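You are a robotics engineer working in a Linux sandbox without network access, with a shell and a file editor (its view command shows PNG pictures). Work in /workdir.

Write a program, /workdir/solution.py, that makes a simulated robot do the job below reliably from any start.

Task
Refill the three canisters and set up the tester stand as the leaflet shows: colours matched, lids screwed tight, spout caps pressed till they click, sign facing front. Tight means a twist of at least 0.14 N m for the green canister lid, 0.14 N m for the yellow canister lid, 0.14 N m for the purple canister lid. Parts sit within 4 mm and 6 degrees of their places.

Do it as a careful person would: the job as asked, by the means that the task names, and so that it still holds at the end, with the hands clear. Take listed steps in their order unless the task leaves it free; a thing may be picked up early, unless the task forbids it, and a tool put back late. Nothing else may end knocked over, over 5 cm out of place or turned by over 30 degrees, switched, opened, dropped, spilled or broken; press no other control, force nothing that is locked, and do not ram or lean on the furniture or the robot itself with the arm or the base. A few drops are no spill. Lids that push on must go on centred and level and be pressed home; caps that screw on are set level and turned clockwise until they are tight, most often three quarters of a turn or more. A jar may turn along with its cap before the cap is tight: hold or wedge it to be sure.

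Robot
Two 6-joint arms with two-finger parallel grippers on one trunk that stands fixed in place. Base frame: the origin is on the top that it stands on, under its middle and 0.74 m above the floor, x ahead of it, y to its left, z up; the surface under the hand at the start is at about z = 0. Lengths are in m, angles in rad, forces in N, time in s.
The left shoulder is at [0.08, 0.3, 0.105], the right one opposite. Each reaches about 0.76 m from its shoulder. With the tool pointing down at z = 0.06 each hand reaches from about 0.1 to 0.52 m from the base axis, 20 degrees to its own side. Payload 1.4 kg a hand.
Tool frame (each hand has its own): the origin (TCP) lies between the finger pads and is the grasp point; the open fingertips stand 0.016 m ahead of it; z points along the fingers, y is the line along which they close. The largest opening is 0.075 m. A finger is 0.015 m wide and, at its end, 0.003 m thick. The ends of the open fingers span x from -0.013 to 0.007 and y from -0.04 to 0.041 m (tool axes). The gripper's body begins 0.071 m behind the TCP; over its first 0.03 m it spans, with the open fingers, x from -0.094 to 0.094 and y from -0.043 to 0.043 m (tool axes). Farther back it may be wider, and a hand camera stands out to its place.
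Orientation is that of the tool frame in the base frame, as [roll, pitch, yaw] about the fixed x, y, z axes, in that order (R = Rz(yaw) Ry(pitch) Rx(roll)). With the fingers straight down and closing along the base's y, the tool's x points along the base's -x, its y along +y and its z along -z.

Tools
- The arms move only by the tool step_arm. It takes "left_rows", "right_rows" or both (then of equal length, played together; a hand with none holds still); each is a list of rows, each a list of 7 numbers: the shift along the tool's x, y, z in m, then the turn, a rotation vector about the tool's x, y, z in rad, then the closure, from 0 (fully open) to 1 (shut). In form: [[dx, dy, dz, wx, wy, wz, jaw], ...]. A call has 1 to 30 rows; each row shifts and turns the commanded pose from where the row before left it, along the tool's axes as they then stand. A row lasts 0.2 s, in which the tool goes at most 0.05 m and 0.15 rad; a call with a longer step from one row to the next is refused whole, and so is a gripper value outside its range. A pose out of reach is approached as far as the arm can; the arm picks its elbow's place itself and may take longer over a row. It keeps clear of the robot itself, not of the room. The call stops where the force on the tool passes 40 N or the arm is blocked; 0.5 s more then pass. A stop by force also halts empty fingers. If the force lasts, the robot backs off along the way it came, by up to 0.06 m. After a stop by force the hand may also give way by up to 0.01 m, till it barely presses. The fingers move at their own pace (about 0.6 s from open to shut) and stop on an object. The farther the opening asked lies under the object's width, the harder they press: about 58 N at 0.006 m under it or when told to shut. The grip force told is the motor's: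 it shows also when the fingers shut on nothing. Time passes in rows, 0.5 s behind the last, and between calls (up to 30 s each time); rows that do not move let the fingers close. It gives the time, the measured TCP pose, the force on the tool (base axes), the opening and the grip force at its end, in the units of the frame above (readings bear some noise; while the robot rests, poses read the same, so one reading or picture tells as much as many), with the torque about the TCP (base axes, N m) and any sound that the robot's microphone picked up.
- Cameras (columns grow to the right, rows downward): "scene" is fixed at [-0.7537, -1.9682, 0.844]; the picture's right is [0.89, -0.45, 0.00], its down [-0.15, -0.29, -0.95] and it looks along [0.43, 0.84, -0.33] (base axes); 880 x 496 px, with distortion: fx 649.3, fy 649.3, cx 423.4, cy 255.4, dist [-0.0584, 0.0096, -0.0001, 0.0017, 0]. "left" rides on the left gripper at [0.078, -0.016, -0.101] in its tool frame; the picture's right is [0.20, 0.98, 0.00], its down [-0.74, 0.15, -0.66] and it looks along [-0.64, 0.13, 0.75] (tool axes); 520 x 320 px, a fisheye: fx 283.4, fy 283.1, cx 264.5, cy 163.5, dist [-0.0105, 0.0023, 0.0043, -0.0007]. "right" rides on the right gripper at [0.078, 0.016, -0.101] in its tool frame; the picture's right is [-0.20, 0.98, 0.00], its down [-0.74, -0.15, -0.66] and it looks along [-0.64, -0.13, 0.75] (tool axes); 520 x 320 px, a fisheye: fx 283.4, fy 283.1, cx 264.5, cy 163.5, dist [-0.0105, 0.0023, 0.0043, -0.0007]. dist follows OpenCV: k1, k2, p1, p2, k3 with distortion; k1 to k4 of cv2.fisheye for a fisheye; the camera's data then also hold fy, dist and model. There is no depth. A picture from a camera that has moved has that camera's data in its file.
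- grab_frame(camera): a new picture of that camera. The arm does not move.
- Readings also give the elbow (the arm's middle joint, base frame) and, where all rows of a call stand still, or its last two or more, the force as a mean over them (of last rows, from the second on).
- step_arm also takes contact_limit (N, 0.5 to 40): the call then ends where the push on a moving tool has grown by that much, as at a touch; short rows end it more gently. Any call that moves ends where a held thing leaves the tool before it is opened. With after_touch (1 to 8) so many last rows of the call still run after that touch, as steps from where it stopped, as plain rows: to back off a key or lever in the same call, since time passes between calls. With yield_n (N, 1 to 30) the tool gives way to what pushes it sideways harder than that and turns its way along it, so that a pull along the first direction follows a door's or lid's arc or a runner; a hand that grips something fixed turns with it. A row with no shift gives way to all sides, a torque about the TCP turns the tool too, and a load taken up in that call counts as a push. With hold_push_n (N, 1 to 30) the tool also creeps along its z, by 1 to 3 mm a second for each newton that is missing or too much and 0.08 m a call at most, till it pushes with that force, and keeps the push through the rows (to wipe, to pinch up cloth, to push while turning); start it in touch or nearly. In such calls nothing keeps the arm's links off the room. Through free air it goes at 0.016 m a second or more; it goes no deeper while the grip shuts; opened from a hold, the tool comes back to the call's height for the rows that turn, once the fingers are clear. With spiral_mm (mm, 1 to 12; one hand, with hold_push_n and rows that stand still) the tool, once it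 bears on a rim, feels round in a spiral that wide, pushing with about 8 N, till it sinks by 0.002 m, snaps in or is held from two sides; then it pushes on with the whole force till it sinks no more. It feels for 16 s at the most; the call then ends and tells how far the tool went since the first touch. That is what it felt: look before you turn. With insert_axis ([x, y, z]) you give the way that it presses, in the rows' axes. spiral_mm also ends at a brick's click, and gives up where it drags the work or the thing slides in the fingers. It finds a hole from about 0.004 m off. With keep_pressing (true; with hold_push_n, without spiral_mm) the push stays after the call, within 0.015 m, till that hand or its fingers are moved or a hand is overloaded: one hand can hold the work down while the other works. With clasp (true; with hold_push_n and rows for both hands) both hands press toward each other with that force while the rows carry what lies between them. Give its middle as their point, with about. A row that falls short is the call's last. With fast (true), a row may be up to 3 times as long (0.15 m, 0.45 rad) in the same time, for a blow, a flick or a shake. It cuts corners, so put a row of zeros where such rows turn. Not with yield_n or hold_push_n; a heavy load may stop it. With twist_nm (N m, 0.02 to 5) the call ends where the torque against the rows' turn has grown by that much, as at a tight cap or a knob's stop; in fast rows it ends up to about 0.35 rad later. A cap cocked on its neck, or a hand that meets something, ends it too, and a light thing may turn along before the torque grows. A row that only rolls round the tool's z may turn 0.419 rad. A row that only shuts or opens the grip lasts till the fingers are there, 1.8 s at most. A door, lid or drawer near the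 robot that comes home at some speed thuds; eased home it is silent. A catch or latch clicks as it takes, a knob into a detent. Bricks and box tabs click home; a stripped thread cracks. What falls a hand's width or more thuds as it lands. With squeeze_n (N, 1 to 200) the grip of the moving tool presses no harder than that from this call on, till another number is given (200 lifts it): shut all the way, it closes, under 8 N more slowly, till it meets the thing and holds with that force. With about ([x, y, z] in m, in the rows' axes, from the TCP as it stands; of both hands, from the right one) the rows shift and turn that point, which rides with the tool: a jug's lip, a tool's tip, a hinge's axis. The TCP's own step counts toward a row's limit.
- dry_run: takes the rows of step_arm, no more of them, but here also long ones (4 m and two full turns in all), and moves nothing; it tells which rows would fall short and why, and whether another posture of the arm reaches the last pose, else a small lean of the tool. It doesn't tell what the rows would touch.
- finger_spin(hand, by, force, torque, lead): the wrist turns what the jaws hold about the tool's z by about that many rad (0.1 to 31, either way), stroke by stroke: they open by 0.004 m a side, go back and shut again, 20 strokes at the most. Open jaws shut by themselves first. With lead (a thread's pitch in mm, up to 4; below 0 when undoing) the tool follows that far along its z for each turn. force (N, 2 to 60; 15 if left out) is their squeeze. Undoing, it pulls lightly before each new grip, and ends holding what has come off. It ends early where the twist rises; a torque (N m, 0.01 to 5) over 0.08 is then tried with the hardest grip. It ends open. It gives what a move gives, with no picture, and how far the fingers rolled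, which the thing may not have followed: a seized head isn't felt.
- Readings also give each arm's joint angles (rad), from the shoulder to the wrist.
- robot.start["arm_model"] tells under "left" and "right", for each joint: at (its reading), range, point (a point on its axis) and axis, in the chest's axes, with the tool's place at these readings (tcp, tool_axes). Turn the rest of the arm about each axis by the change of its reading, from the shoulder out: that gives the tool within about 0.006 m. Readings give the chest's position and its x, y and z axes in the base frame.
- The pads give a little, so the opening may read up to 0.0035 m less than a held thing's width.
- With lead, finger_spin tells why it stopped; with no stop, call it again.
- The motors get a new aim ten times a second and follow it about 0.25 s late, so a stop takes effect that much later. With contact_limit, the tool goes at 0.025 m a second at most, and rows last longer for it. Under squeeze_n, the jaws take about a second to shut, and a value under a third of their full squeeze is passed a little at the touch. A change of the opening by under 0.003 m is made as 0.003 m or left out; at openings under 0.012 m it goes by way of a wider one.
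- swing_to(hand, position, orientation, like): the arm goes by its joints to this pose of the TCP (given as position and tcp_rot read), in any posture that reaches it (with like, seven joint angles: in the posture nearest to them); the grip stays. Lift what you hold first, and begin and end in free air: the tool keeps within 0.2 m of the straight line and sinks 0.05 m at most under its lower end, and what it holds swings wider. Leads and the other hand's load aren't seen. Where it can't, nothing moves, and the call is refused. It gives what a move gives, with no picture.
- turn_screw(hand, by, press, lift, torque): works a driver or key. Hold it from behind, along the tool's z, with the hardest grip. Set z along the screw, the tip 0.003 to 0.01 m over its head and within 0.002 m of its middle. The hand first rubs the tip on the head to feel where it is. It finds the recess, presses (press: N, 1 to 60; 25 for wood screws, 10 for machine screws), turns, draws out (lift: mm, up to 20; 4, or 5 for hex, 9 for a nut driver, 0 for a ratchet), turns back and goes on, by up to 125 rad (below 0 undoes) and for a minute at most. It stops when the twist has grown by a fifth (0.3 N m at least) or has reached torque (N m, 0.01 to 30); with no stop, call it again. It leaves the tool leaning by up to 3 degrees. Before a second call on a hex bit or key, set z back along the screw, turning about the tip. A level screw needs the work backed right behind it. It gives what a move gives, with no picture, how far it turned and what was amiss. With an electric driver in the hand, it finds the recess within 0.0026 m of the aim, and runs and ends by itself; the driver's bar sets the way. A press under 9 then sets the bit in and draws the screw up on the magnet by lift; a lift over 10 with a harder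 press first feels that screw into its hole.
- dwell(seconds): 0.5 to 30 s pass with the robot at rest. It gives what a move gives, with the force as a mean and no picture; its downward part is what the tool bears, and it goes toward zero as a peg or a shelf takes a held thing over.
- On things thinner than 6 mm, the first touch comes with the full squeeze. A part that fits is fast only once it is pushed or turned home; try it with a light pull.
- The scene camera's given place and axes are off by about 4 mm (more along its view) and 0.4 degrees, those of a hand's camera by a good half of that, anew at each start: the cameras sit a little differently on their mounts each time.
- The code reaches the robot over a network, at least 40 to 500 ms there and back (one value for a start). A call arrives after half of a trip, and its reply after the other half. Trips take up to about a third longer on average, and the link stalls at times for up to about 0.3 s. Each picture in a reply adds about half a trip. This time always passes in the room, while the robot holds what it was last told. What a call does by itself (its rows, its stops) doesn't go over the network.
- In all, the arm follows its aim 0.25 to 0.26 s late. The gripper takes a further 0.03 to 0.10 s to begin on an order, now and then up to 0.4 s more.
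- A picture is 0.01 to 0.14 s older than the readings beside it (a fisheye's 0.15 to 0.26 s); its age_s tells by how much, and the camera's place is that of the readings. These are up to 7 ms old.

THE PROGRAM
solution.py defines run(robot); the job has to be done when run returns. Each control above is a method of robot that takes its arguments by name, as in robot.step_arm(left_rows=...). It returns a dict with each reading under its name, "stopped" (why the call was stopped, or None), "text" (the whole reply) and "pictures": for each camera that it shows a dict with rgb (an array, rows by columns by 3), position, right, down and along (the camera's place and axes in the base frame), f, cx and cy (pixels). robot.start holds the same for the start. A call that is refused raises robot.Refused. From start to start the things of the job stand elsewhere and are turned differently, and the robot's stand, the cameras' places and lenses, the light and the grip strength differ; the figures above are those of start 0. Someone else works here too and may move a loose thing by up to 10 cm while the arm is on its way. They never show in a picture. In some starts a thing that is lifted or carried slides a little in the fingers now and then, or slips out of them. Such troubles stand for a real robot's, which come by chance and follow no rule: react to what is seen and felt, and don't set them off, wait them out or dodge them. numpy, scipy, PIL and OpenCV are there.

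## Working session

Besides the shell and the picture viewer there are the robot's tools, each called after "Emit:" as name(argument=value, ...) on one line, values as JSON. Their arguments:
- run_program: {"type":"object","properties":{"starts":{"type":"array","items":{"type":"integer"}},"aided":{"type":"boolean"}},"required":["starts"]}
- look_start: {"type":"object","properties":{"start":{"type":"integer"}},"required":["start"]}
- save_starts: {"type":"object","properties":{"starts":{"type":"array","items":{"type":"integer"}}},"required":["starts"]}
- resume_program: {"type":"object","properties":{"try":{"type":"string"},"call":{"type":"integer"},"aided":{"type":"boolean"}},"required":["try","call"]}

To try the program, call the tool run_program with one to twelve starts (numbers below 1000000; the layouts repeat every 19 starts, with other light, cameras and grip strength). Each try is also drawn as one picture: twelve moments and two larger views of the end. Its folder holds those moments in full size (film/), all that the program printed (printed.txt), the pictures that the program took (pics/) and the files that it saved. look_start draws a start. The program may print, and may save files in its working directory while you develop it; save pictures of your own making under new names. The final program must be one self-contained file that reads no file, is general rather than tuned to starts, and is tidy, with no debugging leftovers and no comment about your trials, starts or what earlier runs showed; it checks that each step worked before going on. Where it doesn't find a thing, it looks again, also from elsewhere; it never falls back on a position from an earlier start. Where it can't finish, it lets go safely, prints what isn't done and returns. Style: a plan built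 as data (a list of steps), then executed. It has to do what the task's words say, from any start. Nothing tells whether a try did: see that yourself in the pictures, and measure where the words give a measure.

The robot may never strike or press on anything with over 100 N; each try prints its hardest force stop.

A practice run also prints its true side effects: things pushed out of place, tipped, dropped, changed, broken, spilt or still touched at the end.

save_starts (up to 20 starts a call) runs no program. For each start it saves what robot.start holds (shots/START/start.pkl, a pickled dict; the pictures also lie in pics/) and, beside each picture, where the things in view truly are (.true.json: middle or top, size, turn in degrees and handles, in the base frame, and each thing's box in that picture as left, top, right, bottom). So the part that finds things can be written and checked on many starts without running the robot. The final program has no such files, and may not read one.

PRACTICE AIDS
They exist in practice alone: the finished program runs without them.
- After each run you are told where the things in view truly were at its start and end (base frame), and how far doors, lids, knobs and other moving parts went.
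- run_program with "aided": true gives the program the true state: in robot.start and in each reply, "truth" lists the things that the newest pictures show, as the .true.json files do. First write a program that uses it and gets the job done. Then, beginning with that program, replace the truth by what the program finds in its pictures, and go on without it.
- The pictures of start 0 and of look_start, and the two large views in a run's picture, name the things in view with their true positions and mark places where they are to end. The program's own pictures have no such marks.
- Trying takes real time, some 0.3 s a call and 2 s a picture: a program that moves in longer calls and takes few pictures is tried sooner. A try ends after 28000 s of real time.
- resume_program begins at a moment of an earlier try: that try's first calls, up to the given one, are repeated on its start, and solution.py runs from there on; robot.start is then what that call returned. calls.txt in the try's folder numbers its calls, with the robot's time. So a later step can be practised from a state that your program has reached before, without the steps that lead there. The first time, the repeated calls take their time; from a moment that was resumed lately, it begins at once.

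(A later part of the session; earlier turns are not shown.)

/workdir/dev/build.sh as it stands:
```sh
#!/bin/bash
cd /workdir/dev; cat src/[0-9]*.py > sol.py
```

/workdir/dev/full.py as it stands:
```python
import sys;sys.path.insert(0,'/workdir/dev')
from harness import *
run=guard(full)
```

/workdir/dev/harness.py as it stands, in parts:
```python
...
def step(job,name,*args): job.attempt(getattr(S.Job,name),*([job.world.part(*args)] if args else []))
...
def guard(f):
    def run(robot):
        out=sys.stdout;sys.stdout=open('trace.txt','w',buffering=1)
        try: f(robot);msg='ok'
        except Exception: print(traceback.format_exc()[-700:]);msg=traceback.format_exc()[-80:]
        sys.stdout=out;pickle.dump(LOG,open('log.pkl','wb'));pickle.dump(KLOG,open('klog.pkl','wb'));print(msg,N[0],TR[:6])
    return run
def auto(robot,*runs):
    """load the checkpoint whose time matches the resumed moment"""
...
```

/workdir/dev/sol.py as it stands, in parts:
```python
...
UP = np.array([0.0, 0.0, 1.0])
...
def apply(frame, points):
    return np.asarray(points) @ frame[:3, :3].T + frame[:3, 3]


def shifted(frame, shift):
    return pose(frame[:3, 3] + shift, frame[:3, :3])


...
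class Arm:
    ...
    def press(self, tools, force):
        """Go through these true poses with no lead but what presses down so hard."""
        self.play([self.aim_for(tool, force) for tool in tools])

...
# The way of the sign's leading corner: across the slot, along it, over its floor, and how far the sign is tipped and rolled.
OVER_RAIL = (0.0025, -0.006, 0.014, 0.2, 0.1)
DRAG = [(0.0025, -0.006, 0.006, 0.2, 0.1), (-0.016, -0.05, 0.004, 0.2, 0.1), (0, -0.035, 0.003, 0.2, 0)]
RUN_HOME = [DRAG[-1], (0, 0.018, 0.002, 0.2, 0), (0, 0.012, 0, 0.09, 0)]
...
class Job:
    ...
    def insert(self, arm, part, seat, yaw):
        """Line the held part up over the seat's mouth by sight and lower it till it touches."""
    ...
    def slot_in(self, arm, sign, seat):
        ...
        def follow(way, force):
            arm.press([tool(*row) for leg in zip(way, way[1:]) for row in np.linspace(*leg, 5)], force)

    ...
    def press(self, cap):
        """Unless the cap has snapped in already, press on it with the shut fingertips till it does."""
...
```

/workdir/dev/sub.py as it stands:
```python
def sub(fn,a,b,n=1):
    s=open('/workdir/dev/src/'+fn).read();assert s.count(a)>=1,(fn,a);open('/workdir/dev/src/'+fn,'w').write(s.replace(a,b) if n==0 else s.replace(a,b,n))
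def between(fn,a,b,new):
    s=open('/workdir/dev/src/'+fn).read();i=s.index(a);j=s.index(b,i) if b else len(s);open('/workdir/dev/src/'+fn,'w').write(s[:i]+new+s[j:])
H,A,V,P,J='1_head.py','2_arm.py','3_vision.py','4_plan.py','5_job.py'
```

```bash
cd /workdir/dev && python - <<'E'
from sub import *
sub(J,"""OVER_RAIL = (0.0025, -0.006, 0.014, 0.2, 0.1)
DRAG = [(0.0025, -0.006, 0.006, 0.2, 0.1), (-0.016, -0.05, 0.004, 0.2, 0.1), (0, -0.035, 0.003, 0.2, 0)]""",
"""OVER_RAIL = (0.0028, -0.006, 0.014, 0.2, 0.12)
DRAG = [(0.0028, -0.006, 0.006, 0.2, 0.12), (-0.013, -0.05, -0.003, 0.2, 0.12), (0, -0.035, 0.002, 0.2, 0)]""")
sub(J,"np.linspace(*leg, 5)","np.linspace(*leg, 7)")
E
./build.sh; cat > exp_drag3.py <<'E'
import sys;sys.path.insert(0,'/workdir/dev')
from harness import *
from sol import *
_s=S.Job.slot_in
def slot_in(self,arm,sign,seat):
    for rep,a in enumerate([.0028,.0045,.0028,.005,.0005,.0028]):
        S.OVER_RAIL=(a,)+S.OVER_RAIL[1:];S.DRAG[0]=(a,)+S.DRAG[0][1:]
        n=N[0];_s(self,arm,sign,seat)
        t=TRUTH['tester sign'];print('RES',a,'calls',N[0]-n,t['centre'],t['tilt'],'held',(apply(sign.place,UP*.043)*1e3).round(1))
        if rep<5: arm.press([shifted(arm.tool, UP * 0.02)], 0)
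S.Job.slot_in=slot_in
def f(robot):
    job=auto(robot,*[f'044_start{s}' for s in (41,49,52,53,54,45,50,51)])
    step(job,'place','sign')
run=guard(f)
E
cp exp_drag3.py ../solution.py; grep -H "^== place \['sign" ../runs/044_start{45,50,51}/trace.txt
```

```text
../runs/044_start45/trace.txt:== place ['sign'] after call 548 t=904
../runs/044_start50/trace.txt:== place ['sign'] after call 508 t=768
../runs/044_start51/trace.txt:== place ['sign'] after call 530 t=718
```

Emit:
resume_program(try="044_start41", call=538, aided=true)

```text
start 41: the program ran to its end; ended at 1038 s after 137 calls; force stops 0; side effects: none; picture: runs/050_start41/film.png
truly, at the start (base frame, m): green wipes canister middle [0.452, 0.226, 0.05], turned -97.0 degrees; green banded wipes roll middle [0.199, -0.396, 0.051], turned -108.0 degrees; yellow wipes canister middle [0.418, 0.368, 0.05], turned -47.0 degrees; yellow banded wipes roll middle [0.432, -0.244, 0.051], turned -25.0 degrees; purple wipes canister middle [0.399, 0.128, 0.05], turned -7.0 degrees; purple banded wipes roll middle [0.13, -0.084, 0.051], turned 84.0 degrees; tester sign middle [0.207, 0.022, 0.028], turned -82.0 degrees; green canister lid middle [0.198, 0.336, 0.012], turned 50.0 degrees; green spout cap middle [0.236, -0.262, 0.007], turned 9.0 degrees; yellow canister lid middle [0.211, 0.166, 0.012], turned -68.0 degrees; yellow spout cap middle [0.362, -0.281, 0.007], turned -58.0 degrees; purple canister lid middle [0.367, 0.27, 0.012], turned -103.0 degrees; purple spout cap middle [0.386, -0.388, 0.007], turned -34.0 degrees; tester stand leaflet middle [0.595, -0.143, 0.133], turned -84.0 degrees; slotted block middle [0.207, 0.022, 0.008], turned -82.0 degrees; black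 end cap middle [0.315, -0.625, 0.009], turned -98.0 degrees
truly, at the end (base frame, m): green wipes canister middle [0.336, 0.024, 0.056], turned 14.0 degrees; yellow wipes canister middle [0.337, -0.07, 0.056], turned 60.0 degrees; purple wipes canister middle [0.337, -0.165, 0.056], turned 55.0 degrees; tester sign middle [0.271, -0.07, 0.029], turned -90.0 degrees; yellow canister lid middle [0.337, -0.07, 0.104], turned 84.0 degrees; yellow spout cap middle [0.337, -0.07, 0.117], turned -43.0 degrees; purple canister lid middle [0.337, -0.165, 0.104], turned -42.0 degrees; purple spout cap middle [0.337, -0.165, 0.117], turned -63.0 degrees; slotted block middle [0.205, 0.022, 0.008], turned -81.0 degrees; tester stand leaflet middle [0.595, -0.143, 0.133], turned -84.0 degrees
ok 675 []
```

Emit:
resume_program(try="044_start52", call=517, aided=true)

```text
start 52: the program ran to its end; ended at 1102 s after 154 calls; force stops 0; side effects: none; picture: runs/051_start52/film.png
truly, at the start (base frame, m): green wipes canister middle [0.371, 0.333, 0.05], turned -87.0 degrees; green banded wipes roll middle [0.161, -0.31, 0.051], turned -163.0 degrees; yellow wipes canister middle [0.425, 0.418, 0.05], turned 154.0 degrees; yellow banded wipes roll middle [0.345, -0.289, 0.051], turned 80.0 degrees; purple wipes canister middle [0.42, 0.247, 0.05], turned -3.0 degrees; purple banded wipes roll middle [0.512, -0.256, 0.051], turned 73.0 degrees; tester sign middle [0.195, 0.106, 0.028], turned -91.0 degrees; green canister lid middle [0.246, 0.424, 0.012], turned -58.0 degrees; green spout cap middle [0.213, -0.119, 0.007], turned -92.0 degrees; yellow canister lid middle [0.268, 0.246, 0.012], turned -70.0 degrees; yellow spout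 cap middle [0.197, -0.238, 0.007], turned -9.0 degrees; purple canister lid middle [0.285, 0.335, 0.012], turned -90.0 degrees; purple spout cap middle [0.32, -0.38, 0.007], turned -5.0 degrees; tester stand leaflet middle [0.587, 0.115, 0.133], turned -84.0 degrees; black end cap middle [0.315, -0.525, 0.009], turned -98.0 degrees; slotted block middle [0.195, 0.106, 0.008], turned -91.0 degrees
truly, at the end (base frame, m): green wipes canister middle [0.335, 0.126, 0.056], turned 67.0 degrees; yellow wipes canister middle [0.337, 0.03, 0.056], turned -88.0 degrees; purple wipes canister middle [0.335, -0.065, 0.056], turned 135.0 degrees; tester sign middle [0.268, 0.03, 0.029], turned -90.0 degrees; green canister lid middle [0.335, 0.126, 0.104], turned -116.0 degrees; green spout cap middle [0.335, 0.126, 0.117], turned 87.0 degrees; yellow canister lid middle [0.337, 0.03, 0.104], turned -57.0 degrees; yellow spout cap middle [0.337, 0.03, 0.117], turned 155.0 degrees; purple canister lid middle [0.335, -0.065, 0.104], turned -116.0 degrees; purple spout cap middle [0.335, -0.065, 0.117], turned 161.0 degrees; slotted block middle [0.192, 0.106, 0.008], turned -92.0 degrees; tester stand leaflet middle [0.587, 0.115, 0.133], turned -84.0 degrees; black end cap middle [0.315, -0.525, 0.009], turned -98.0 degrees
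ok 671 []
```

Emit:
resume_program(try="044_start53", call=532, aided=true)

```text
start 53: the program ran to its end; ended at 1075 s after 132 calls; force stops 0; side effects: none; picture: runs/052_start53/film.png
truly, at the start (base frame, m): green wipes canister middle [0.511, 0.215, 0.05], turned -74.0 degrees; green banded wipes roll middle [0.159, -0.283, 0.051], turned -88.0 degrees; yellow wipes canister middle [0.509, 0.359, 0.05], turned -47.0 degrees; yellow banded wipes roll middle [0.471, -0.383, 0.051], turned -91.0 degrees; purple wipes canister middle [0.37, 0.203, 0.05], turned -25.0 degrees; purple banded wipes roll middle [0.192, -0.151, 0.051], turned 58.0 degrees; tester sign middle [0.171, 0.002, 0.028], turned -86.0 degrees; green canister lid middle [0.328, 0.426, 0.012], turned -64.0 degrees; green spout cap middle [0.241, -0.236, 0.007], turned -57.0 degrees; yellow canister lid middle [0.275, 0.196, 0.012], turned -83.0 degrees; yellow spout cap middle [0.387, -0.2, 0.007], turned 145.0 degrees; purple canister lid middle [0.399, 0.294, 0.012], turned -83.0 degrees; purple spout cap middle [0.374, -0.41, 0.007], turned -95.0 degrees; black end cap middle [0.315, -0.575, 0.009], turned -98.0 degrees; orange label back middle [0.27, -0.675, 0.009], turned -87.0 degrees; blue label back middle [0.355, -0.675, 0.009], turned -86.0 degrees
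truly, at the end (base frame, m): green wipes canister middle [0.336, 0.075, 0.056], turned 60.0 degrees; yellow wipes canister middle [0.337, -0.02, 0.056], turned 80.0 degrees; purple wipes canister middle [0.336, -0.115, 0.056], turned 62.0 degrees; tester sign middle [0.272, -0.02, 0.029], turned -90.0 degrees; green canister lid middle [0.336, 0.075, 0.104], turned 11.0 degrees; yellow canister lid middle [0.337, -0.02, 0.104], turned -33.0 degrees; yellow spout cap middle [0.337, -0.02, 0.117], turned 175.0 degrees; purple canister lid middle [0.336, -0.115, 0.104], turned -97.0 degrees; purple spout cap middle [0.336, -0.115, 0.117], turned 26.0 degrees; slotted block middle [0.169, 0.002, 0.008], turned -86.0 degrees; tester stand leaflet middle [0.554, -0.079, 0.133], turned -99.0 degrees
ok 664 []
```

```bash
cd /workdir && for d in $(ls -d runs/* | tail -3); do echo $d; grep -E "^RES|TROUBLE" $d/trace.txt; done
```

```text
runs/050_start41
RES 0.0028 calls 18 [0.27, -0.07, 0.029] 2 held [-1.4 -0.3  4.8]
RES 0.0045 calls 20 [0.271, -0.07, 0.029] 2 held [-1.5 -0.3  4.8]
RES 0.0028 calls 21 [0.271, -0.07, 0.029] 2 held [-1.5 -0.3  4.9]
RES 0.005 calls 19 [0.27, -0.07, 0.029] 2 held [-1.6 -0.2  4.7]
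RES 0.0005 calls 21 [0.271, -0.07, 0.029] 2 held [-1.7 -0.2  4. ]
RES 0.0028 calls 21 [0.271, -0.071, 0.029] 2 held [-1.8 -0.2  3.7]
runs/051_start52
RES 0.0028 calls 20 [0.271, 0.03, 0.029] 2 held [-2.2 -0.   5.2]
RES 0.0045 calls 38 [0.271, 0.03, 0.029] 3 held [-2.5 -0.1  5.1]
RES 0.0028 calls 21 [0.271, 0.03, 0.029] 3 held [-2.7 -0.2  4.6]
RES 0.005 calls 19 [0.271, 0.03, 0.029] 3 held [-2.9 -0.2  4.4]
RES 0.0005 calls 19 [0.271, 0.03, 0.029] 3 held [-2.6 -0.2  4.3]
RES 0.0028 calls 19 [0.271, 0.03, 0.029] 3 held [-2.4 -0.2  3.8]
runs/052_start53
RES 0.0028 calls 20 [0.27, -0.02, 0.029] 1 held [-2.5 -0.1  7.2]
RES 0.0045 calls 19 [0.271, -0.02, 0.029] 2 held [-2.5 -0.1  7.4]
RES 0.0028 calls 19 [0.271, -0.02, 0.029] 2 held [-2.6 -0.1  6.6]
RES 0.005 calls 18 [0.271, -0.02, 0.029] 2 held [-2.6 -0.   6. ]
RES 0.0005 calls 20 [0.271, -0.02, 0.029] 2 held [-2.6 -0.   6.3]
RES 0.0028 calls 19 [0.271, -0.02, 0.029] 2 held [-2.6 -0.   6.6]
```

```bash
cd /workdir && for d in $(ls -d runs/* | tail -3); do echo $d; tail -5 $d/trace.txt | cut -c1-200; done; grep -c "straighten/" runs/04[34]*/trace.txt; grep -A14 "^== straighten" runs/04[34]*/trace.txt | grep look | cut -c1-200
```

```text
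runs/050_start41
#672 look r d0.6/0.16 [ sta rsig] seat[ 0.8 0.2 -0.6] tilt[ 0.8 -1.1] held[-1.8 -0.2 3.7] true[0.271, -0.071, 0.029] tilt2
RES 0.0028 calls 21 [0.271, -0.071, 0.029] 2 held [-1.8 -0.2  3.7]
#673 ut_down/let_go/set_gap 1 r p[259.3 -75.  51. ] F[-2. -2. 0.] M[0.03, -0.01, 0.0] g17.2/0.0 
#674 _down/let_go/rise/move 1 r p[258.8 -78.1 77.6] F[-2. -2. -3.] M[0.06, 0.03, 0.0] g17.2/0.0 
#675 look r d1.2/0.14 [ sta ylid plid rsig] seat[ 0.2 -0.2 -0.1] tilt[1.6 0. ] true[0.271, -0.07, 0.029] tilt2
runs/051_start52
#668 look l d1.0/0.21 [ sta ycan rsig] seat[ 0.9 -2.3 0.1] tilt[0.8 0.9] held[-2.4 -0.2 3.8] true[0.271, 0.03, 0.029] tilt3
RES 0.0028 calls 19 [0.271, 0.03, 0.029] 3 held [-2.4 -0.2  3.8]
#669 ut_down/let_go/set_gap 1 l p[268.6 31.1 51.5] F[-2. 2. 1.] M[-0.02, -0.07, -0.04] g17.2/0.1 
#670 _down/let_go/rise/move 1 l p[266.5 35.6 76.2] F[ 0. 1. -2.] M[-0.09, -0.01, 0.01] g17.2/0.0 
#671 look l d0.6/0.18 [ sta glid ylid rsig] seat[-0.3 0.  0.2] tilt[-4.5 -0. ] true[0.268, 0.03, 0.029] tilt6
runs/052_start53
#661 look r d0.9/0.26 [ sta ylid rsig] seat[ 0.5 4.1 -0.2] tilt[ 0.9 -1.5] held[-2.6 -0.  6.6] true[0.271, -0.02, 0.029] tilt2
RES 0.0028 calls 19 [0.271, -0.02, 0.029] 2 held [-2.6 -0.   6.6]
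#662 ut_down/let_go/set_gap 1 r p[263.2 -26.4 51.7] F[-0. 0. -0.] M[0.03, -0.01, -0.05] g17.1/0.1 
#663 _down/let_go/rise/move 1 r p[259.8 -30.5 78.1] F[-1. -1. -2.] M[0.05, 0.0, 0.04] g17.1/0.2 
#664 look r d1.0/0.17 [ sta ylid plid rsig] seat[ 0.2 -0.1 0.2] tilt[4.4 0. ] true[0.272, -0.02, 0.029] tilt6
runs/043_start40/trace.txt:0
runs/043_start41/trace.txt:0
runs/043_start42/trace.txt:0
runs/043_start43/trace.txt:0
runs/043_start44/trace.txt:0
runs/043_start45/trace.txt:0
runs/043_start46/trace.txt:0
runs/043_start48/trace.txt:0
runs/044_start41/trace.txt:0
runs/044_start45/trace.txt:0
runs/044_start49/trace.txt:0
runs/044_start50/trace.txt:0
runs/044_start51/trace.txt:0
runs/044_start52/trace.txt:0
runs/044_start53/trace.txt:0
runs/044_start54/trace.txt:0
runs/043_start40/trace.txt-#576 look r d1.2/0.36 [ sta ylid plid rsig] seat[-0.3 -0.  0.3] tilt[-4.3 -0.1] true[0.268, -0.17, 0.029] tilt6
runs/043_start40/trace.txt-#579 look r d0.6/0.06 [ sta ylid plid rsig] seat[-0.3 -0.  0.3] tilt[-4.3 -0.1] true[0.268, -0.17, 0.029] tilt6
runs/043_start40/trace.txt-#582 look r d0.4/0.02 [ sta ylid plid rsig] seat[ 0.4 -0.  0.5] tilt[4.2 0.1] true[0.272, -0.17, 0.029] tilt6
runs/043_start40/trace.txt-#584 look r d1.3/0.20 [ sta ylid plid rsig] seat[ 0.6 -0.  0.8] tilt[3.9 0.1] true[0.272, -0.17, 0.029] tilt6
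runs/043_start40/trace.txt-#586 look r d1.3/0.20 [ sta ylid plid rsig] seat[ 0.7 -0.  1. ] tilt[3.8 0.1] true[0.272, -0.17, 0.029] tilt6
runs/043_start42/trace.txt-#559 look r d0.7/0.11 [ sta ylid plid rsig] seat[-0.4 -0.  0.4] tilt[-4.4 0. ] true[0.268, 0.03, 0.029] tilt6
runs/043_start42/trace.txt-#562 look r d0.4/0.09 [ sta ylid plid rsig] seat[-0.4 -0.  0.5] tilt[-4.3 0.1] true[0.268, 0.03, 0.029] tilt6
runs/043_start42/trace.txt-#567 look r d0.4/0.08 [ sta ylid plid rsig] seat[ 0. -0.  0.1] tilt[0. 0.] true[0.27, 0.03, 0.029] tilt0
runs/043_start42/trace.txt-#569 look r d1.5/0.18 [ sta ylid plid rsig] seat[ 0. -0.  0.3] tilt[-0.4 0. ] true[0.27, 0.03, 0.029] tilt1
runs/043_start43/trace.txt-#540 look l d0.7/0.13 [ sta glid ylid rsig] seat[0.6 0.3 0.5] tilt[ 3.7 -0.1] true[0.272, 0.03, 0.029] tilt6
runs/043_start43/trace.txt-#543 look l d0.2/0.02 [ sta glid ylid rsig] seat[0.8 0.4 0.6] tilt[ 3.5 -0.1] true[0.272, 0.03, 0.029] tilt6
runs/043_start43/trace.txt-#546 look l d0.3/0.06 [ sta glid ylid rsig] seat[-0.  0.  0.2] tilt[-1. -0.] true[0.27, 0.03, 0.029] tilt0
runs/043_start43/trace.txt-#548 look l d0.8/0.11 [ sta glid ylid rsig] seat[0. 0. 0.3] tilt[-0.5 -0. ] true[0.27, 0.03, 0.029] tilt0
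runs/044_start49/trace.txt-#559 look l d1.7/0.20 [ sta glid ylid rsig] seat[-0.3 -0.  0.1] tilt[-4.3 0. ] true[0.268, 0.03, 0.029] tilt6
runs/044_start49/trace.txt-#563 look l d0.2/0.07 [ sta ylid rsig] seat[-0.4 -0.  0.2] tilt[-4.3 0. ] true[0.268, 0.03, 0.029] tilt6
runs/044_start49/trace.txt-#569 look l d1.0/0.09 [ sta ylid rsig] seat[ 0. -0.  0.2] tilt[-0.1 0. ] true[0.27, 0.03, 0.029] tilt0
runs/044_start54/trace.txt-#541 look l d0.4/0.05 [ sta ylid rsig] seat[0.6 0.3 0.4] tilt[ 3.4 -0. ] true[0.272, 0.081, 0.029] tilt6
runs/044_start54/trace.txt-#544 look l d0.5/0.05 [ sta ylid rsig] seat[0.7 0.5 0.5] tilt[ 3.2 -0. ] true[0.272, 0.081, 0.029] tilt6
runs/044_start54/trace.txt-#548 look l d0.3/0.19 [ sta ylid rsig] seat[0.1 0. 0.2] tilt[ 0.2 -0. ] true[0.27, 0.08, 0.029] tilt1
```

```bash
cd /workdir && cp dev/full.py solution.py
```

```text
(no output)
```

Emit:
run_program(starts=[55,56,57,58,59,60,61,62,63,64,65,66], aided=true)

```text
start 55: the program ran to its end; ended at 787 s after 560 calls; force stops 0; side effects: none; picture: runs/053_start55/film.png
truly, at the start (base frame, m): green wipes canister middle [0.51, 0.155, 0.05], turned -99.0 degrees; green banded wipes roll middle [0.086, -0.103, 0.051], turned -112.0 degrees; yellow wipes canister middle [0.389, 0.271, 0.05], turned -18.0 degrees; yellow banded wipes roll middle [0.523, -0.401, 0.051], turned 8.0 degrees; purple wipes canister middle [0.401, 0.157, 0.05], turned -18.0 degrees; purple banded wipes roll middle [0.455, -0.167, 0.051], turned -37.0 degrees; tester sign middle [0.183, -0.009, 0.028], turned -93.0 degrees; green canister lid middle [0.284, 0.321, 0.012], turned -81.0 degrees; green spout cap middle [0.22, -0.21, 0.007], turned -70.0 degrees; yellow canister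 lid middle [0.302, 0.128, 0.012], turned -83.0 degrees; yellow spout cap middle [0.398, -0.255, 0.007], turned 23.0 degrees; purple canister lid middle [0.276, 0.227, 0.012], turned -145.0 degrees; purple spout cap middle [0.194, -0.405, 0.007], turned -57.0 degrees; tester stand leaflet middle [0.62, -0.109, 0.133], turned -93.0 degrees; black end cap middle [0.315, -0.625, 0.009], turned -98.0 degrees; slotted block middle [0.183, -0.009, 0.008], turned -93.0 degrees
truly, at the end (base frame, m): green wipes canister middle [0.335, 0.025, 0.056], turned -21.0 degrees; yellow wipes canister middle [0.336, -0.07, 0.056], turned 56.0 degrees; purple wipes canister middle [0.337, -0.166, 0.056], turned 89.0 degrees; tester sign middle [0.27, -0.07, 0.029], turned -90.0 degrees; green canister lid middle [0.335, 0.025, 0.104], turned 43.0 degrees; green spout cap middle [0.335, 0.025, 0.117], turned -54.0 degrees; yellow canister lid middle [0.336, -0.07, 0.104], turned 126.0 degrees; yellow spout cap middle [0.336, -0.07, 0.117], turned 157.0 degrees; purple canister lid middle [0.337, -0.166, 0.104], turned -68.0 degrees; purple spout cap middle [0.337, -0.166, 0.117], turned 92.0 degrees
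ok 560 ['348:right arm was stopped at the end of its reach', '354:right arm was stopped at the end of its reach']

start 56: the program ran to its end; ended at 781 s after 594 calls; force stops 0; side effects: none; picture: runs/053_start56/film.png
truly, at the start (base frame, m): green wipes canister middle [0.404, 0.44, 0.05], turned -96.0 degrees; green banded wipes roll middle [0.271, -0.239, 0.051], turned -6.0 degrees; yellow wipes canister middle [0.514, 0.537, 0.05], turned -68.0 degrees; yellow banded wipes roll middle [0.459, -0.138, 0.051], turned -140.0 degrees; purple wipes canister middle [0.388, 0.333, 0.05], turned -25.0 degrees; purple banded wipes roll middle [0.104, -0.08, 0.051], turned 108.0 degrees; tester sign middle [0.214, 0.056, 0.028], turned -98.0 degrees; green canister lid middle [0.243, 0.548, 0.012], turned -99.0 degrees; green spout cap middle [0.148, 0.005, 0.007], turned -54.0 degrees; yellow canister lid middle [0.175, 0.206, 0.012], turned -56.0 degrees; yellow spout cap middle [0.213, -0.129, 0.007], turned 154.0 degrees; purple canister lid middle [0.288, 0.428, 0.012], turned -13.0 degrees; purple spout cap middle [0.269, -0.31, 0.007], turned -15.0 degrees; tester stand leaflet middle [0.582, 0.242, 0.133], turned -81.0 degrees; black end cap middle [0.315, -0.425, 0.009], turned -98.0 degrees; blue label back middle [0.355, -0.525, 0.009], turned -86.0 degrees
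truly, at the end (base frame, m): green wipes canister middle [0.335, 0.225, 0.056], turned -34.0 degrees; yellow wipes canister middle [0.336, 0.131, 0.056], turned 130.0 degrees; purple wipes canister middle [0.336, 0.036, 0.056], turned 111.0 degrees; tester sign middle [0.27, 0.13, 0.029], turned -90.0 degrees; green canister lid middle [0.335, 0.225, 0.104], turned -127.0 degrees; green spout cap middle [0.335, 0.225, 0.117], turned 111.0 degrees; yellow canister lid middle [0.336, 0.131, 0.104], turned 93.0 degrees; yellow spout cap middle [0.336, 0.131, 0.117], turned -176.0 degrees; purple canister lid middle [0.336, 0.036, 0.104], turned -11.0 degrees; purple spout cap middle [0.336, 0.036, 0.117], turned 42.0 degrees; black end cap middle [0.315, -0.425, 0.009], turned -98.0 degrees; tester stand leaflet middle [0.582, 0.242, 0.133], turned -81.0 degrees; blue label back middle [0.355, -0.525, 0.009], turned -86.0 degrees; orange label back middle [0.27, -0.525, 0.009], turned -87.0 degrees
ok 594 ['366:the purple lid is not where it was', '371:the purple lid is not where it was']

start 57: the program ran to its end; ended at 801 s after 540 calls; force stops 0; side effects: none; picture: runs/053_start57/film.png
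truly, at the start (base frame, m): green wipes canister middle [0.419, 0.25, 0.05], turned -79.0 degrees; green banded wipes roll middle [0.472, -0.172, 0.051], turned -39.0 degrees; yellow wipes canister middle [0.368, 0.336, 0.05], turned 29.0 degrees; yellow banded wipes roll middle [0.124, -0.173, 0.051], turned 150.0 degrees; purple wipes canister middle [0.427, 0.141, 0.05], turned 10.0 degrees; purple banded wipes roll middle [0.379, -0.338, 0.051], turned -111.0 degrees; tester sign middle [0.187, -0.099, 0.028], turned -91.0 degrees; green canister lid middle [0.167, 0.243, 0.012], turned -91.0 degrees; green spout cap middle [0.225, -0.272, 0.007], turned 65.0 degrees; yellow canister lid middle [0.175, 0.148, 0.012], turned -103.0 degrees; yellow spout cap middle [0.263, -0.422, 0.007], turned -73.0 degrees; purple canister lid middle [0.256, 0.239, 0.012], turned -106.0 degrees; purple spout cap middle [0.23, -0.548, 0.007], turned 95.0 degrees; slotted block middle [0.187, -0.099, 0.008], turned -91.0 degrees; tester stand leaflet middle [0.621, -0.05, 0.133], turned -89.0 degrees; black end cap middle [0.315, -0.625, 0.009], turned -98.0 degrees
truly, at the end (base frame, m): green wipes canister middle [0.337, 0.025, 0.056], turned 54.0 degrees; yellow wipes canister middle [0.337, -0.07, 0.056], turned 110.0 degrees; purple wipes canister middle [0.337, -0.165, 0.056], turned 104.0 degrees; tester sign middle [0.271, -0.07, 0.029], turned -90.0 degrees; green canister lid middle [0.337, 0.025, 0.104], turned 44.0 degrees; green spout cap middle [0.337, 0.025, 0.117], turned -115.0 degrees; yellow canister lid middle [0.337, -0.07, 0.104], turned 110.0 degrees; yellow spout cap middle [0.337, -0.07, 0.117], turned -104.0 degrees; purple canister lid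 middle [0.337, -0.165, 0.104], turned -178.0 degrees; purple spout cap middle [0.337, -0.165, 0.117], turned 124.0 degrees
ok 540 []

start 58: the program ran to its end; ended at 915 s after 558 calls; force stops 0; side effects: none; picture: runs/053_start58/film.png
truly, at the start (base frame, m): green wipes canister middle [0.412, 0.124, 0.05], turned -91.0 degrees; green banded wipes roll middle [0.178, -0.292, 0.051], turned -179.0 degrees; yellow wipes canister middle [0.524, 0.185, 0.05], turned -21.0 degrees; yellow banded wipes roll middle [0.125, -0.513, 0.051], turned 76.0 degrees; purple wipes canister middle [0.451, -0.006, 0.05], turned -18.0 degrees; purple banded wipes roll middle [0.454, -0.195, 0.051], turned 5.0 degrees; tester sign middle [0.194, -0.14, 0.028], turned -61.0 degrees; green canister lid middle [0.289, 0.242, 0.012], turned -122.0 degrees; green spout cap middle [0.298, -0.401, 0.007], turned -70.0 degrees; yellow canister lid middle [0.207, -0.004, 0.012], turned -119.0 degrees; yellow spout cap middle [0.184, -0.44, 0.007], turned -109.0 degrees; purple canister lid middle [0.29, 0.15, 0.012], turned -88.0 degrees; purple spout cap middle [0.38, -0.505, 0.007], turned -7.0 degrees; slotted block middle [0.194, -0.14, 0.008], turned -61.0 degrees; tester stand leaflet middle [0.625, -0.104, 0.133], turned -91.0 degrees
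truly, at the end (base frame, m): green wipes canister middle [0.335, -0.075, 0.056], turned 36.0 degrees; yellow wipes canister middle [0.335, -0.17, 0.056], turned 69.0 degrees; purple wipes canister middle [0.335, -0.265, 0.056], turned 103.0 degrees; tester sign middle [0.27, -0.17, 0.029], turned -90.0 degrees; green canister lid middle [0.335, -0.075, 0.104], turned 15.0 degrees; green spout cap middle [0.335, -0.075, 0.117], turned -10.0 degrees; yellow canister lid middle [0.335, -0.17, 0.104], turned -12.0 degrees; yellow spout cap middle [0.335, -0.17, 0.117], turned 40.0 degrees; purple canister lid middle [0.335, -0.265, 0.104], turned 43.0 degrees; purple spout cap middle [0.335, -0.265, 0.117], turned 98.0 degrees
ok 558 ['192:no clear route for the right arm']

start 59: the program ran to its end; ended at 808 s after 574 calls; force stops 0; side effects: none; picture: runs/053_start59/film.png
truly, at the start (base frame, m): green wipes canister middle [0.405, 0.139, 0.05], turned -92.0 degrees; green banded wipes roll middle [0.181, -0.502, 0.051], turned -131.0 degrees; yellow wipes canister middle [0.497, 0.226, 0.05], turned -33.0 degrees; yellow banded wipes roll middle [0.252, -0.671, 0.051], turned 139.0 degrees; purple wipes canister middle [0.395, 0.044, 0.05], turned -1.0 degrees; purple banded wipes roll middle [0.172, -0.31, 0.051], turned 149.0 degrees; tester sign middle [0.172, -0.197, 0.028], turned -117.0 degrees; green canister lid middle [0.245, 0.254, 0.012], turned -91.0 degrees; green spout cap middle [0.334, -0.385, 0.007], turned -86.0 degrees; yellow canister lid middle [0.145, 0.015, 0.012], turned -110.0 degrees; yellow spout cap middle [0.321, -0.471, 0.007], turned -27.0 degrees; purple canister lid middle [0.3, 0.144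, 0.012], turned -124.0 degrees; purple spout cap middle [0.322, -0.584, 0.007], turned -76.0 degrees; tester stand leaflet middle [0.573, -0.142, 0.133], turned -96.0 degrees; slotted block middle [0.172, -0.197, 0.008], turned -117.0 degrees
truly, at the end (base frame, m): green wipes canister middle [0.336, -0.075, 0.056], turned 29.0 degrees; yellow wipes canister middle [0.335, -0.17, 0.056], turned 62.0 degrees; purple wipes canister middle [0.336, -0.266, 0.056], turned 102.0 degrees; tester sign middle [0.27, -0.17, 0.029], turned -90.0 degrees; green canister lid middle [0.336, -0.075, 0.104], turned 152.0 degrees; green spout cap middle [0.336, -0.075, 0.117], turned -132.0 degrees; yellow canister lid middle [0.335, -0.17, 0.104], turned -78.0 degrees; yellow spout cap middle [0.335, -0.17, 0.117], turned -27.0 degrees; purple canister lid middle [0.336, -0.266, 0.104], turned 12.0 degrees; purple spout cap middle [0.336, -0.266, 0.117], turned 29.0 degrees; slotted block middle [0.171, -0.196, 0.008], turned -117.0 degrees; tester stand leaflet middle [0.573, -0.142, 0.133], turned -96.0 degrees
ok 574 []

start 60: the program ran to its end; ended at 773 s after 568 calls; force stops 0; side effects: none; picture: runs/053_start60/film.png
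truly, at the start (base frame, m): green wipes canister middle [0.452, 0.226, 0.05], turned -97.0 degrees; green banded wipes roll middle [0.199, -0.396, 0.051], turned -108.0 degrees; yellow wipes canister middle [0.418, 0.368, 0.05], turned -47.0 degrees; yellow banded wipes roll middle [0.432, -0.244, 0.051], turned -25.0 degrees; purple wipes canister middle [0.399, 0.128, 0.05], turned -7.0 degrees; purple banded wipes roll middle [0.13, -0.084, 0.051], turned 84.0 degrees; tester sign middle [0.207, 0.022, 0.028], turned -82.0 degrees; green canister lid middle [0.198, 0.336, 0.012], turned 50.0 degrees; green spout cap middle [0.236, -0.262, 0.007], turned 9.0 degrees; yellow canister lid middle [0.211, 0.166, 0.012], turned -68.0 degrees; yellow spout cap middle [0.362, -0.281, 0.007], turned -58.0 degrees; purple canister lid middle [0.367, 0.27, 0.012], turned -103.0 degrees; purple spout cap middle [0.386, -0.388, 0.007], turned -34.0 degrees; tester stand leaflet middle [0.595, -0.143, 0.133], turned -84.0 degrees; slotted block middle [0.207, 0.022, 0.008], turned -82.0 degrees; black end cap middle [0.315, -0.625, 0.009], turned -98.0 degrees
truly, at the end (base frame, m): green wipes canister middle [0.336, 0.026, 0.056], turned 12.0 degrees; yellow wipes canister middle [0.336, -0.071, 0.056], turned 69.0 degrees; yellow banded wipes roll middle [0.336, -0.071, 0.061], turned -162.0 degrees; purple wipes canister middle [0.336, -0.166, 0.056], turned 39.0 degrees; tester sign middle [0.27, -0.07, 0.029], turned -90.0 degrees; green canister lid middle [0.336, 0.026, 0.104], turned 83.0 degrees; green spout cap middle [0.336, 0.026, 0.117], turned -170.0 degrees; yellow canister lid middle [0.336, -0.071, 0.104], turned 87.0 degrees; yellow spout cap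 middle [0.336, -0.071, 0.117], turned -29.0 degrees; purple canister lid middle [0.336, -0.166, 0.104], turned -42.0 degrees; purple spout cap middle [0.336, -0.166, 0.117], turned 87.0 degrees
ok 568 ['78:the purple canister is not where it was']

start 61: the program ran to its end; ended at 930 s after 553 calls; force stops 0; side effects: none; picture: runs/053_start61/film.png
truly, at the start (base frame, m): green wipes canister middle [0.431, 0.33, 0.05], turned 20.0 degrees; green banded wipes roll middle [0.366, -0.369, 0.051], turned 17.0 degrees; yellow wipes canister middle [0.407, 0.424, 0.05], turned -23.0 degrees; yellow banded wipes roll middle [0.503, -0.402, 0.051], turned 80.0 degrees; purple wipes canister middle [0.449, 0.22, 0.05], turned -74.0 degrees; purple banded wipes roll middle [0.417, -0.138, 0.051], turned 59.0 degrees; tester sign middle [0.178, -0.021, 0.028], turned -72.0 degrees; green canister lid middle [0.184, 0.354, 0.012], turned -94.0 degrees; green spout cap middle [0.18, -0.19, 0.007], turned -112.0 degrees; yellow canister lid middle [0.226, 0.218, 0.012], turned -107.0 degrees; yellow spout cap middle [0.208, -0.296, 0.007], turned -112.0 degrees; purple canister lid middle [0.321, 0.252, 0.012], turned -98.0 degrees; purple spout cap middle [0.389, -0.234, 0.007], turned -126.0 degrees; black end cap middle [0.315, -0.525, 0.009], turned -98.0 degrees; tester stand leaflet middle [0.607, 0.106, 0.133], turned -94.0 degrees; blue label back middle [0.355, -0.625, 0.009], turned -86.0 degrees
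truly, at the end (base frame, m): green wipes canister middle [0.336, 0.124, 0.056], turned 127.0 degrees; yellow wipes canister middle [0.335, 0.031, 0.056], turned 91.0 degrees; purple wipes canister middle [0.337, -0.065, 0.056], turned 23.0 degrees; tester sign middle [0.27, 0.03, 0.029], turned -90.0 degrees; green canister lid middle [0.336, 0.124, 0.104], turned 164.0 degrees; green spout cap middle [0.336, 0.124, 0.117], turned -58.0 degrees; yellow canister lid middle [0.335, 0.031, 0.104], turned -13.0 degrees; yellow spout cap middle [0.335, 0.031, 0.117], turned -36.0 degrees; purple canister lid middle [0.337, -0.065, 0.104], turned -155.0 degrees; purple spout cap middle [0.337, -0.065, 0.117], turned -96.0 degrees; black end cap middle [0.315, -0.525, 0.009], turned -98.0 degrees
ok 553 []

start 62: the program ran to its end; ended at 809 s after 525 calls; force stops 0; side effects: none; picture: runs/053_start62/film.png
truly, at the start (base frame, m): green wipes canister middle [0.415, 0.334, 0.05], turned -91.0 degrees; green banded wipes roll middle [0.168, -0.121, 0.051], turned -60.0 degrees; yellow wipes canister middle [0.414, 0.424, 0.05], turned -52.0 degrees; yellow banded wipes roll middle [0.426, 0.036, 0.051], turned 80.0 degrees; purple wipes canister middle [0.452, 0.18, 0.05], turned -180.0 degrees; purple banded wipes roll middle [0.401, -0.269, 0.051], turned 162.0 degrees; tester sign middle [0.167, 0.059, 0.028], turned -100.0 degrees; green canister lid middle [0.305, 0.476, 0.012], turned -97.0 degrees; green spout cap middle [0.376, -0.166, 0.007], turned -164.0 degrees; yellow canister lid middle [0.207, 0.222, 0.012], turned -72.0 degrees; yellow spout cap middle [0.296, -0.166, 0.007], turned -12.0 degrees; purple canister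 lid middle [0.325, 0.333, 0.012], turned -84.0 degrees; purple spout cap middle [0.332, -0.317, 0.007], turned -108.0 degrees; black end cap middle [0.315, -0.525, 0.009], turned -98.0 degrees; tester stand leaflet middle [0.589, -0.08, 0.133], turned -91.0 degrees; slotted block middle [0.167, 0.059, 0.008], turned -100.0 degrees
truly, at the end (base frame, m): green wipes canister middle [0.336, 0.125, 0.056], turned 14.0 degrees; yellow wipes canister middle [0.337, 0.031, 0.056], turned 69.0 degrees; purple wipes canister middle [0.336, -0.066, 0.056], turned -41.0 degrees; tester sign middle [0.27, 0.03, 0.029], turned -90.0 degrees; green canister lid middle [0.336, 0.125, 0.104], turned -51.0 degrees; green spout cap middle [0.336, 0.125, 0.117], turned 103.0 degrees; yellow canister lid middle [0.337, 0.031, 0.104], turned -145.0 degrees; yellow spout cap middle [0.337, 0.031, 0.117], turned 4.0 degrees; purple canister lid middle [0.336, -0.066, 0.104], turned 55.0 degrees; purple spout cap middle [0.336, -0.066, 0.117], turned -76.0 degrees; black end cap middle [0.315, -0.525, 0.009], turned -98.0 degrees
ok 525 []

start 63: the program ran to its end; ended at 894 s after 550 calls; force stops 0; side effects: none; picture: runs/053_start63/film.png
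truly, at the start (base frame, m): green wipes canister middle [0.531, 0.343, 0.05], turned -74.0 degrees; green banded wipes roll middle [0.5, -0.331, 0.051], turned 117.0 degrees; yellow wipes canister middle [0.408, 0.517, 0.05], turned 124.0 degrees; yellow banded wipes roll middle [0.344, -0.207, 0.051], turned 96.0 degrees; purple wipes canister middle [0.399, 0.294, 0.05], turned 7.0 degrees; purple banded wipes roll middle [0.145, 0.005, 0.051], turned -149.0 degrees; tester sign middle [0.184, 0.157, 0.028], turned -74.0 degrees; green canister lid middle [0.196, 0.453, 0.012], turned -121.0 degrees; green spout cap middle [0.215, -0.107, 0.007], turned 130.0 degrees; yellow canister lid middle [0.285, 0.288, 0.012], turned -96.0 degrees; yellow spout cap middle [0.352, -0.135, 0.007], turned -176.0 degrees; purple canister lid middle [0.306, 0.412, 0.012], turned -100.0 degrees; purple spout cap middle [0.319, -0.308, 0.007], turned -120.0 degrees; black end cap middle [0.315, -0.475, 0.009], turned -98.0 degrees; slotted block middle [0.184, 0.157, 0.008], turned -74.0 degrees; blue label back middle [0.355, -0.575, 0.009], turned -86.0 degrees
truly, at the end (base frame, m): green wipes canister middle [0.336, 0.175, 0.056], turned 35.0 degrees; yellow wipes canister middle [0.337, 0.08, 0.056], turned -157.0 degrees; purple wipes canister middle [0.336, -0.014, 0.056], turned 174.0 degrees; tester sign middle [0.269, 0.08, 0.029], turned -90.0 degrees; green canister lid middle [0.336, 0.175, 0.104], turned -47.0 degrees; green spout cap middle [0.336, 0.175, 0.117], turned -170.0 degrees; yellow canister lid middle [0.337, 0.08, 0.104], turned -3.0 degrees; yellow spout cap middle [0.337, 0.08, 0.117], turned 168.0 degrees; purple canister lid middle [0.336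, -0.014, 0.104], turned -51.0 degrees; purple spout cap middle [0.336, -0.014, 0.117], turned -76.0 degrees; black end cap middle [0.315, -0.475, 0.009], turned -98.0 degrees; slotted block middle [0.183, 0.156, 0.008], turned -75.0 degrees
ok 550 ['189:the green lid is not where it was', '194:the green lid is not where it was']

start 64: the program ran to its end; ended at 861 s after 528 calls; force stops 0; side effects: none; picture: runs/053_start64/film.png
truly, at the start (base frame, m): green wipes canister middle [0.41, 0.639, 0.05], turned -96.0 degrees; green banded wipes roll middle [0.096, 0.089, 0.051], turned -128.0 degrees; yellow wipes canister middle [0.404, 0.751, 0.05], turned -71.0 degrees; yellow banded wipes roll middle [0.224, 0.005, 0.051], turned 129.0 degrees; purple wipes canister middle [0.377, 0.539, 0.05], turned -89.0 degrees; purple banded wipes roll middle [0.183, 0.202, 0.051], turned 102.0 degrees; tester sign middle [0.2, 0.429, 0.028], turned -89.0 degrees; green canister lid middle [0.27, 0.738, 0.012], turned -104.0 degrees; green spout cap middle [0.293, 0.141, 0.007], turned -116.0 degrees; yellow canister lid middle [0.285, 0.526, 0.012], turned -83.0 degrees; yellow spout cap middle [0.382, 0.125, 0.007], turned -40.0 degrees; purple canister lid middle [0.259, 0.628, 0.012], turned -158.0 degrees; purple spout cap middle [0.173, -0.137, 0.007], turned 13.0 degrees; blue label back middle [0.355, -0.325, 0.009], turned -86.0 degrees; pink label back middle [0.44, -0.325, 0.009], turned -96.0 degrees; black end cap middle [0.315, -0.225, 0.009], turned -98.0 degrees
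truly, at the end (base frame, m): green wipes canister middle [0.335, 0.425, 0.056], turned 12.0 degrees; yellow wipes canister middle [0.335, 0.33, 0.056], turned 17.0 degrees; purple wipes canister middle [0.336, 0.236, 0.056], turned 66.0 degrees; tester sign middle [0.27, 0.33, 0.029], turned -90.0 degrees; green canister lid middle [0.335, 0.425, 0.104], turned -102.0 degrees; green spout cap middle [0.335, 0.425, 0.117], turned -116.0 degrees; yellow canister lid middle [0.335, 0.33, 0.104], turned -145.0 degrees; yellow spout cap middle [0.335, 0.33, 0.117], turned -71.0 degrees; purple canister lid middle [0.336, 0.236, 0.104], turned -169.0 degrees; blue label back middle [0.355, -0.325, 0.009], turned -86.0 degrees; orange label back middle [0.27, -0.325, 0.009], turned -87.0 degrees; black end cap middle [0.315, -0.225, 0.009], turned -98.0 degrees; pink label back middle [0.44, -0.325, 0.009], turned -96.0 degrees; slotted block middle [0.195, 0.428, 0.008], turned -88.0 degrees; tester stand leaflet middle [0.597, 0.406, 0.133], turned -95.0 degrees
ok 528 []

start 65: the program ran to its end; ended at 814 s after 570 calls; force stops 0; side effects: none; picture: runs/053_start65/film.png
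truly, at the start (base frame, m): green wipes canister middle [0.488, 0.295, 0.05], turned -89.0 degrees; green banded wipes roll middle [0.468, -0.355, 0.051], turned -46.0 degrees; yellow wipes canister middle [0.485, 0.416, 0.05], turned 148.0 degrees; yellow banded wipes roll middle [0.373, -0.414, 0.051], turned 120.0 degrees; purple wipes canister middle [0.371, 0.273, 0.05], turned -13.0 degrees; purple banded wipes roll middle [0.284, -0.442, 0.051], turned -86.0 degrees; tester sign middle [0.182, 0.106, 0.028], turned -52.0 degrees; green canister lid middle [0.278, 0.418, 0.012], turned -84.0 degrees; green spout cap middle [0.23, -0.116, 0.007], turned 105.0 degrees; yellow canister lid middle [0.171, 0.235, 0.012], turned -121.0 degrees; yellow spout cap middle [0.132, -0.16, 0.007], turned 72.0 degrees; purple canister lid middle [0.262, 0.29, 0.012], turned -93.0 degrees; purple spout cap middle [0.393, -0.283, 0.007], turned -103.0 degrees; black end cap middle [0.315, -0.525, 0.009], turned -98.0 degrees; slotted block middle [0.182, 0.106, 0.008], turned -52.0 degrees; tester stand leaflet middle [0.585, -0.027, 0.133], turned -102.0 degrees
truly, at the end (base frame, m): green wipes canister middle [0.335, 0.125, 0.056], turned 19.0 degrees; yellow wipes canister middle [0.336, 0.03, 0.056], turned -118.0 degrees; purple wipes canister middle [0.335, -0.065, 0.056], turned 79.0 degrees; tester sign middle [0.27, 0.031, 0.029], turned -90.0 degrees; green canister lid middle [0.335, 0.125, 0.104], turned -94.0 degrees; green spout cap middle [0.335, 0.125, 0.117], turned 135.0 degrees; yellow canister lid middle [0.336, 0.03, 0.104], turned -120.0 degrees; yellow spout cap middle [0.336, 0.03, 0.117], turned 102.0 degrees; purple canister lid middle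 [0.335, -0.065, 0.104], turned 104.0 degrees; black end cap middle [0.315, -0.525, 0.009], turned -98.0 degrees
ok 570 []

start 66: the program ran to its end; ended at 737 s after 561 calls; force stops 0; side effects: none; picture: runs/053_start66/film.png
truly, at the start (base frame, m): green wipes canister middle [0.383, 0.354, 0.05], turned -72.0 degrees; green banded wipes roll middle [0.422, -0.21, 0.051], turned 92.0 degrees; yellow wipes canister middle [0.409, 0.438, 0.05], turned -94.0 degrees; yellow banded wipes roll middle [0.435, -0.122, 0.051], turned 45.0 degrees; purple wipes canister middle [0.432, 0.267, 0.05], turned 106.0 degrees; purple banded wipes roll middle [0.2, -0.113, 0.051], turned -146.0 degrees; tester sign middle [0.172, 0.062, 0.028], turned -101.0 degrees; green canister lid middle [0.314, 0.466, 0.012], turned 31.0 degrees; green spout cap middle [0.352, -0.17, 0.007], turned -63.0 degrees; yellow canister lid middle [0.287, 0.241, 0.012], turned -103.0 degrees; yellow spout cap middle [0.236, -0.189, 0.007], turned 13.0 degrees; purple canister lid middle [0.161, 0.266, 0.012], turned -77.0 degrees; purple spout cap middle [0.2, -0.385, 0.007], turned -174.0 degrees; black end cap middle [0.315, -0.525, 0.009], turned -98.0 degrees; tester stand leaflet middle [0.6, 0.047, 0.133], turned -90.0 degrees; slotted block middle [0.172, 0.062, 0.008], turned -101.0 degrees
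truly, at the end (base frame, m): green wipes canister middle [0.336, 0.126, 0.056], turned 45.0 degrees; yellow wipes canister middle [0.335, 0.03, 0.056], turned 113.0 degrees; purple wipes canister middle [0.336, -0.066, 0.056], turned -159.0 degrees; tester sign middle [0.27, 0.029, 0.029], turned -90.0 degrees; green canister lid middle [0.336, 0.126, 0.104], turned 150.0 degrees; green spout cap middle [0.336, 0.126, 0.117], turned 145.0 degrees; yellow canister lid middle [0.335, 0.03, 0.104], turned 30.0 degrees; yellow spout cap middle [0.335, 0.03, 0.117], turned 36.0 degrees; purple canister lid middle [0.336, -0.066, 0.104], turned 13.0 degrees; purple spout cap middle [0.336, -0.066, 0.117], turned -175.0 degrees; black end cap middle [0.315, -0.525, 0.009], turned -98.0 degrees
ok 561 []
```

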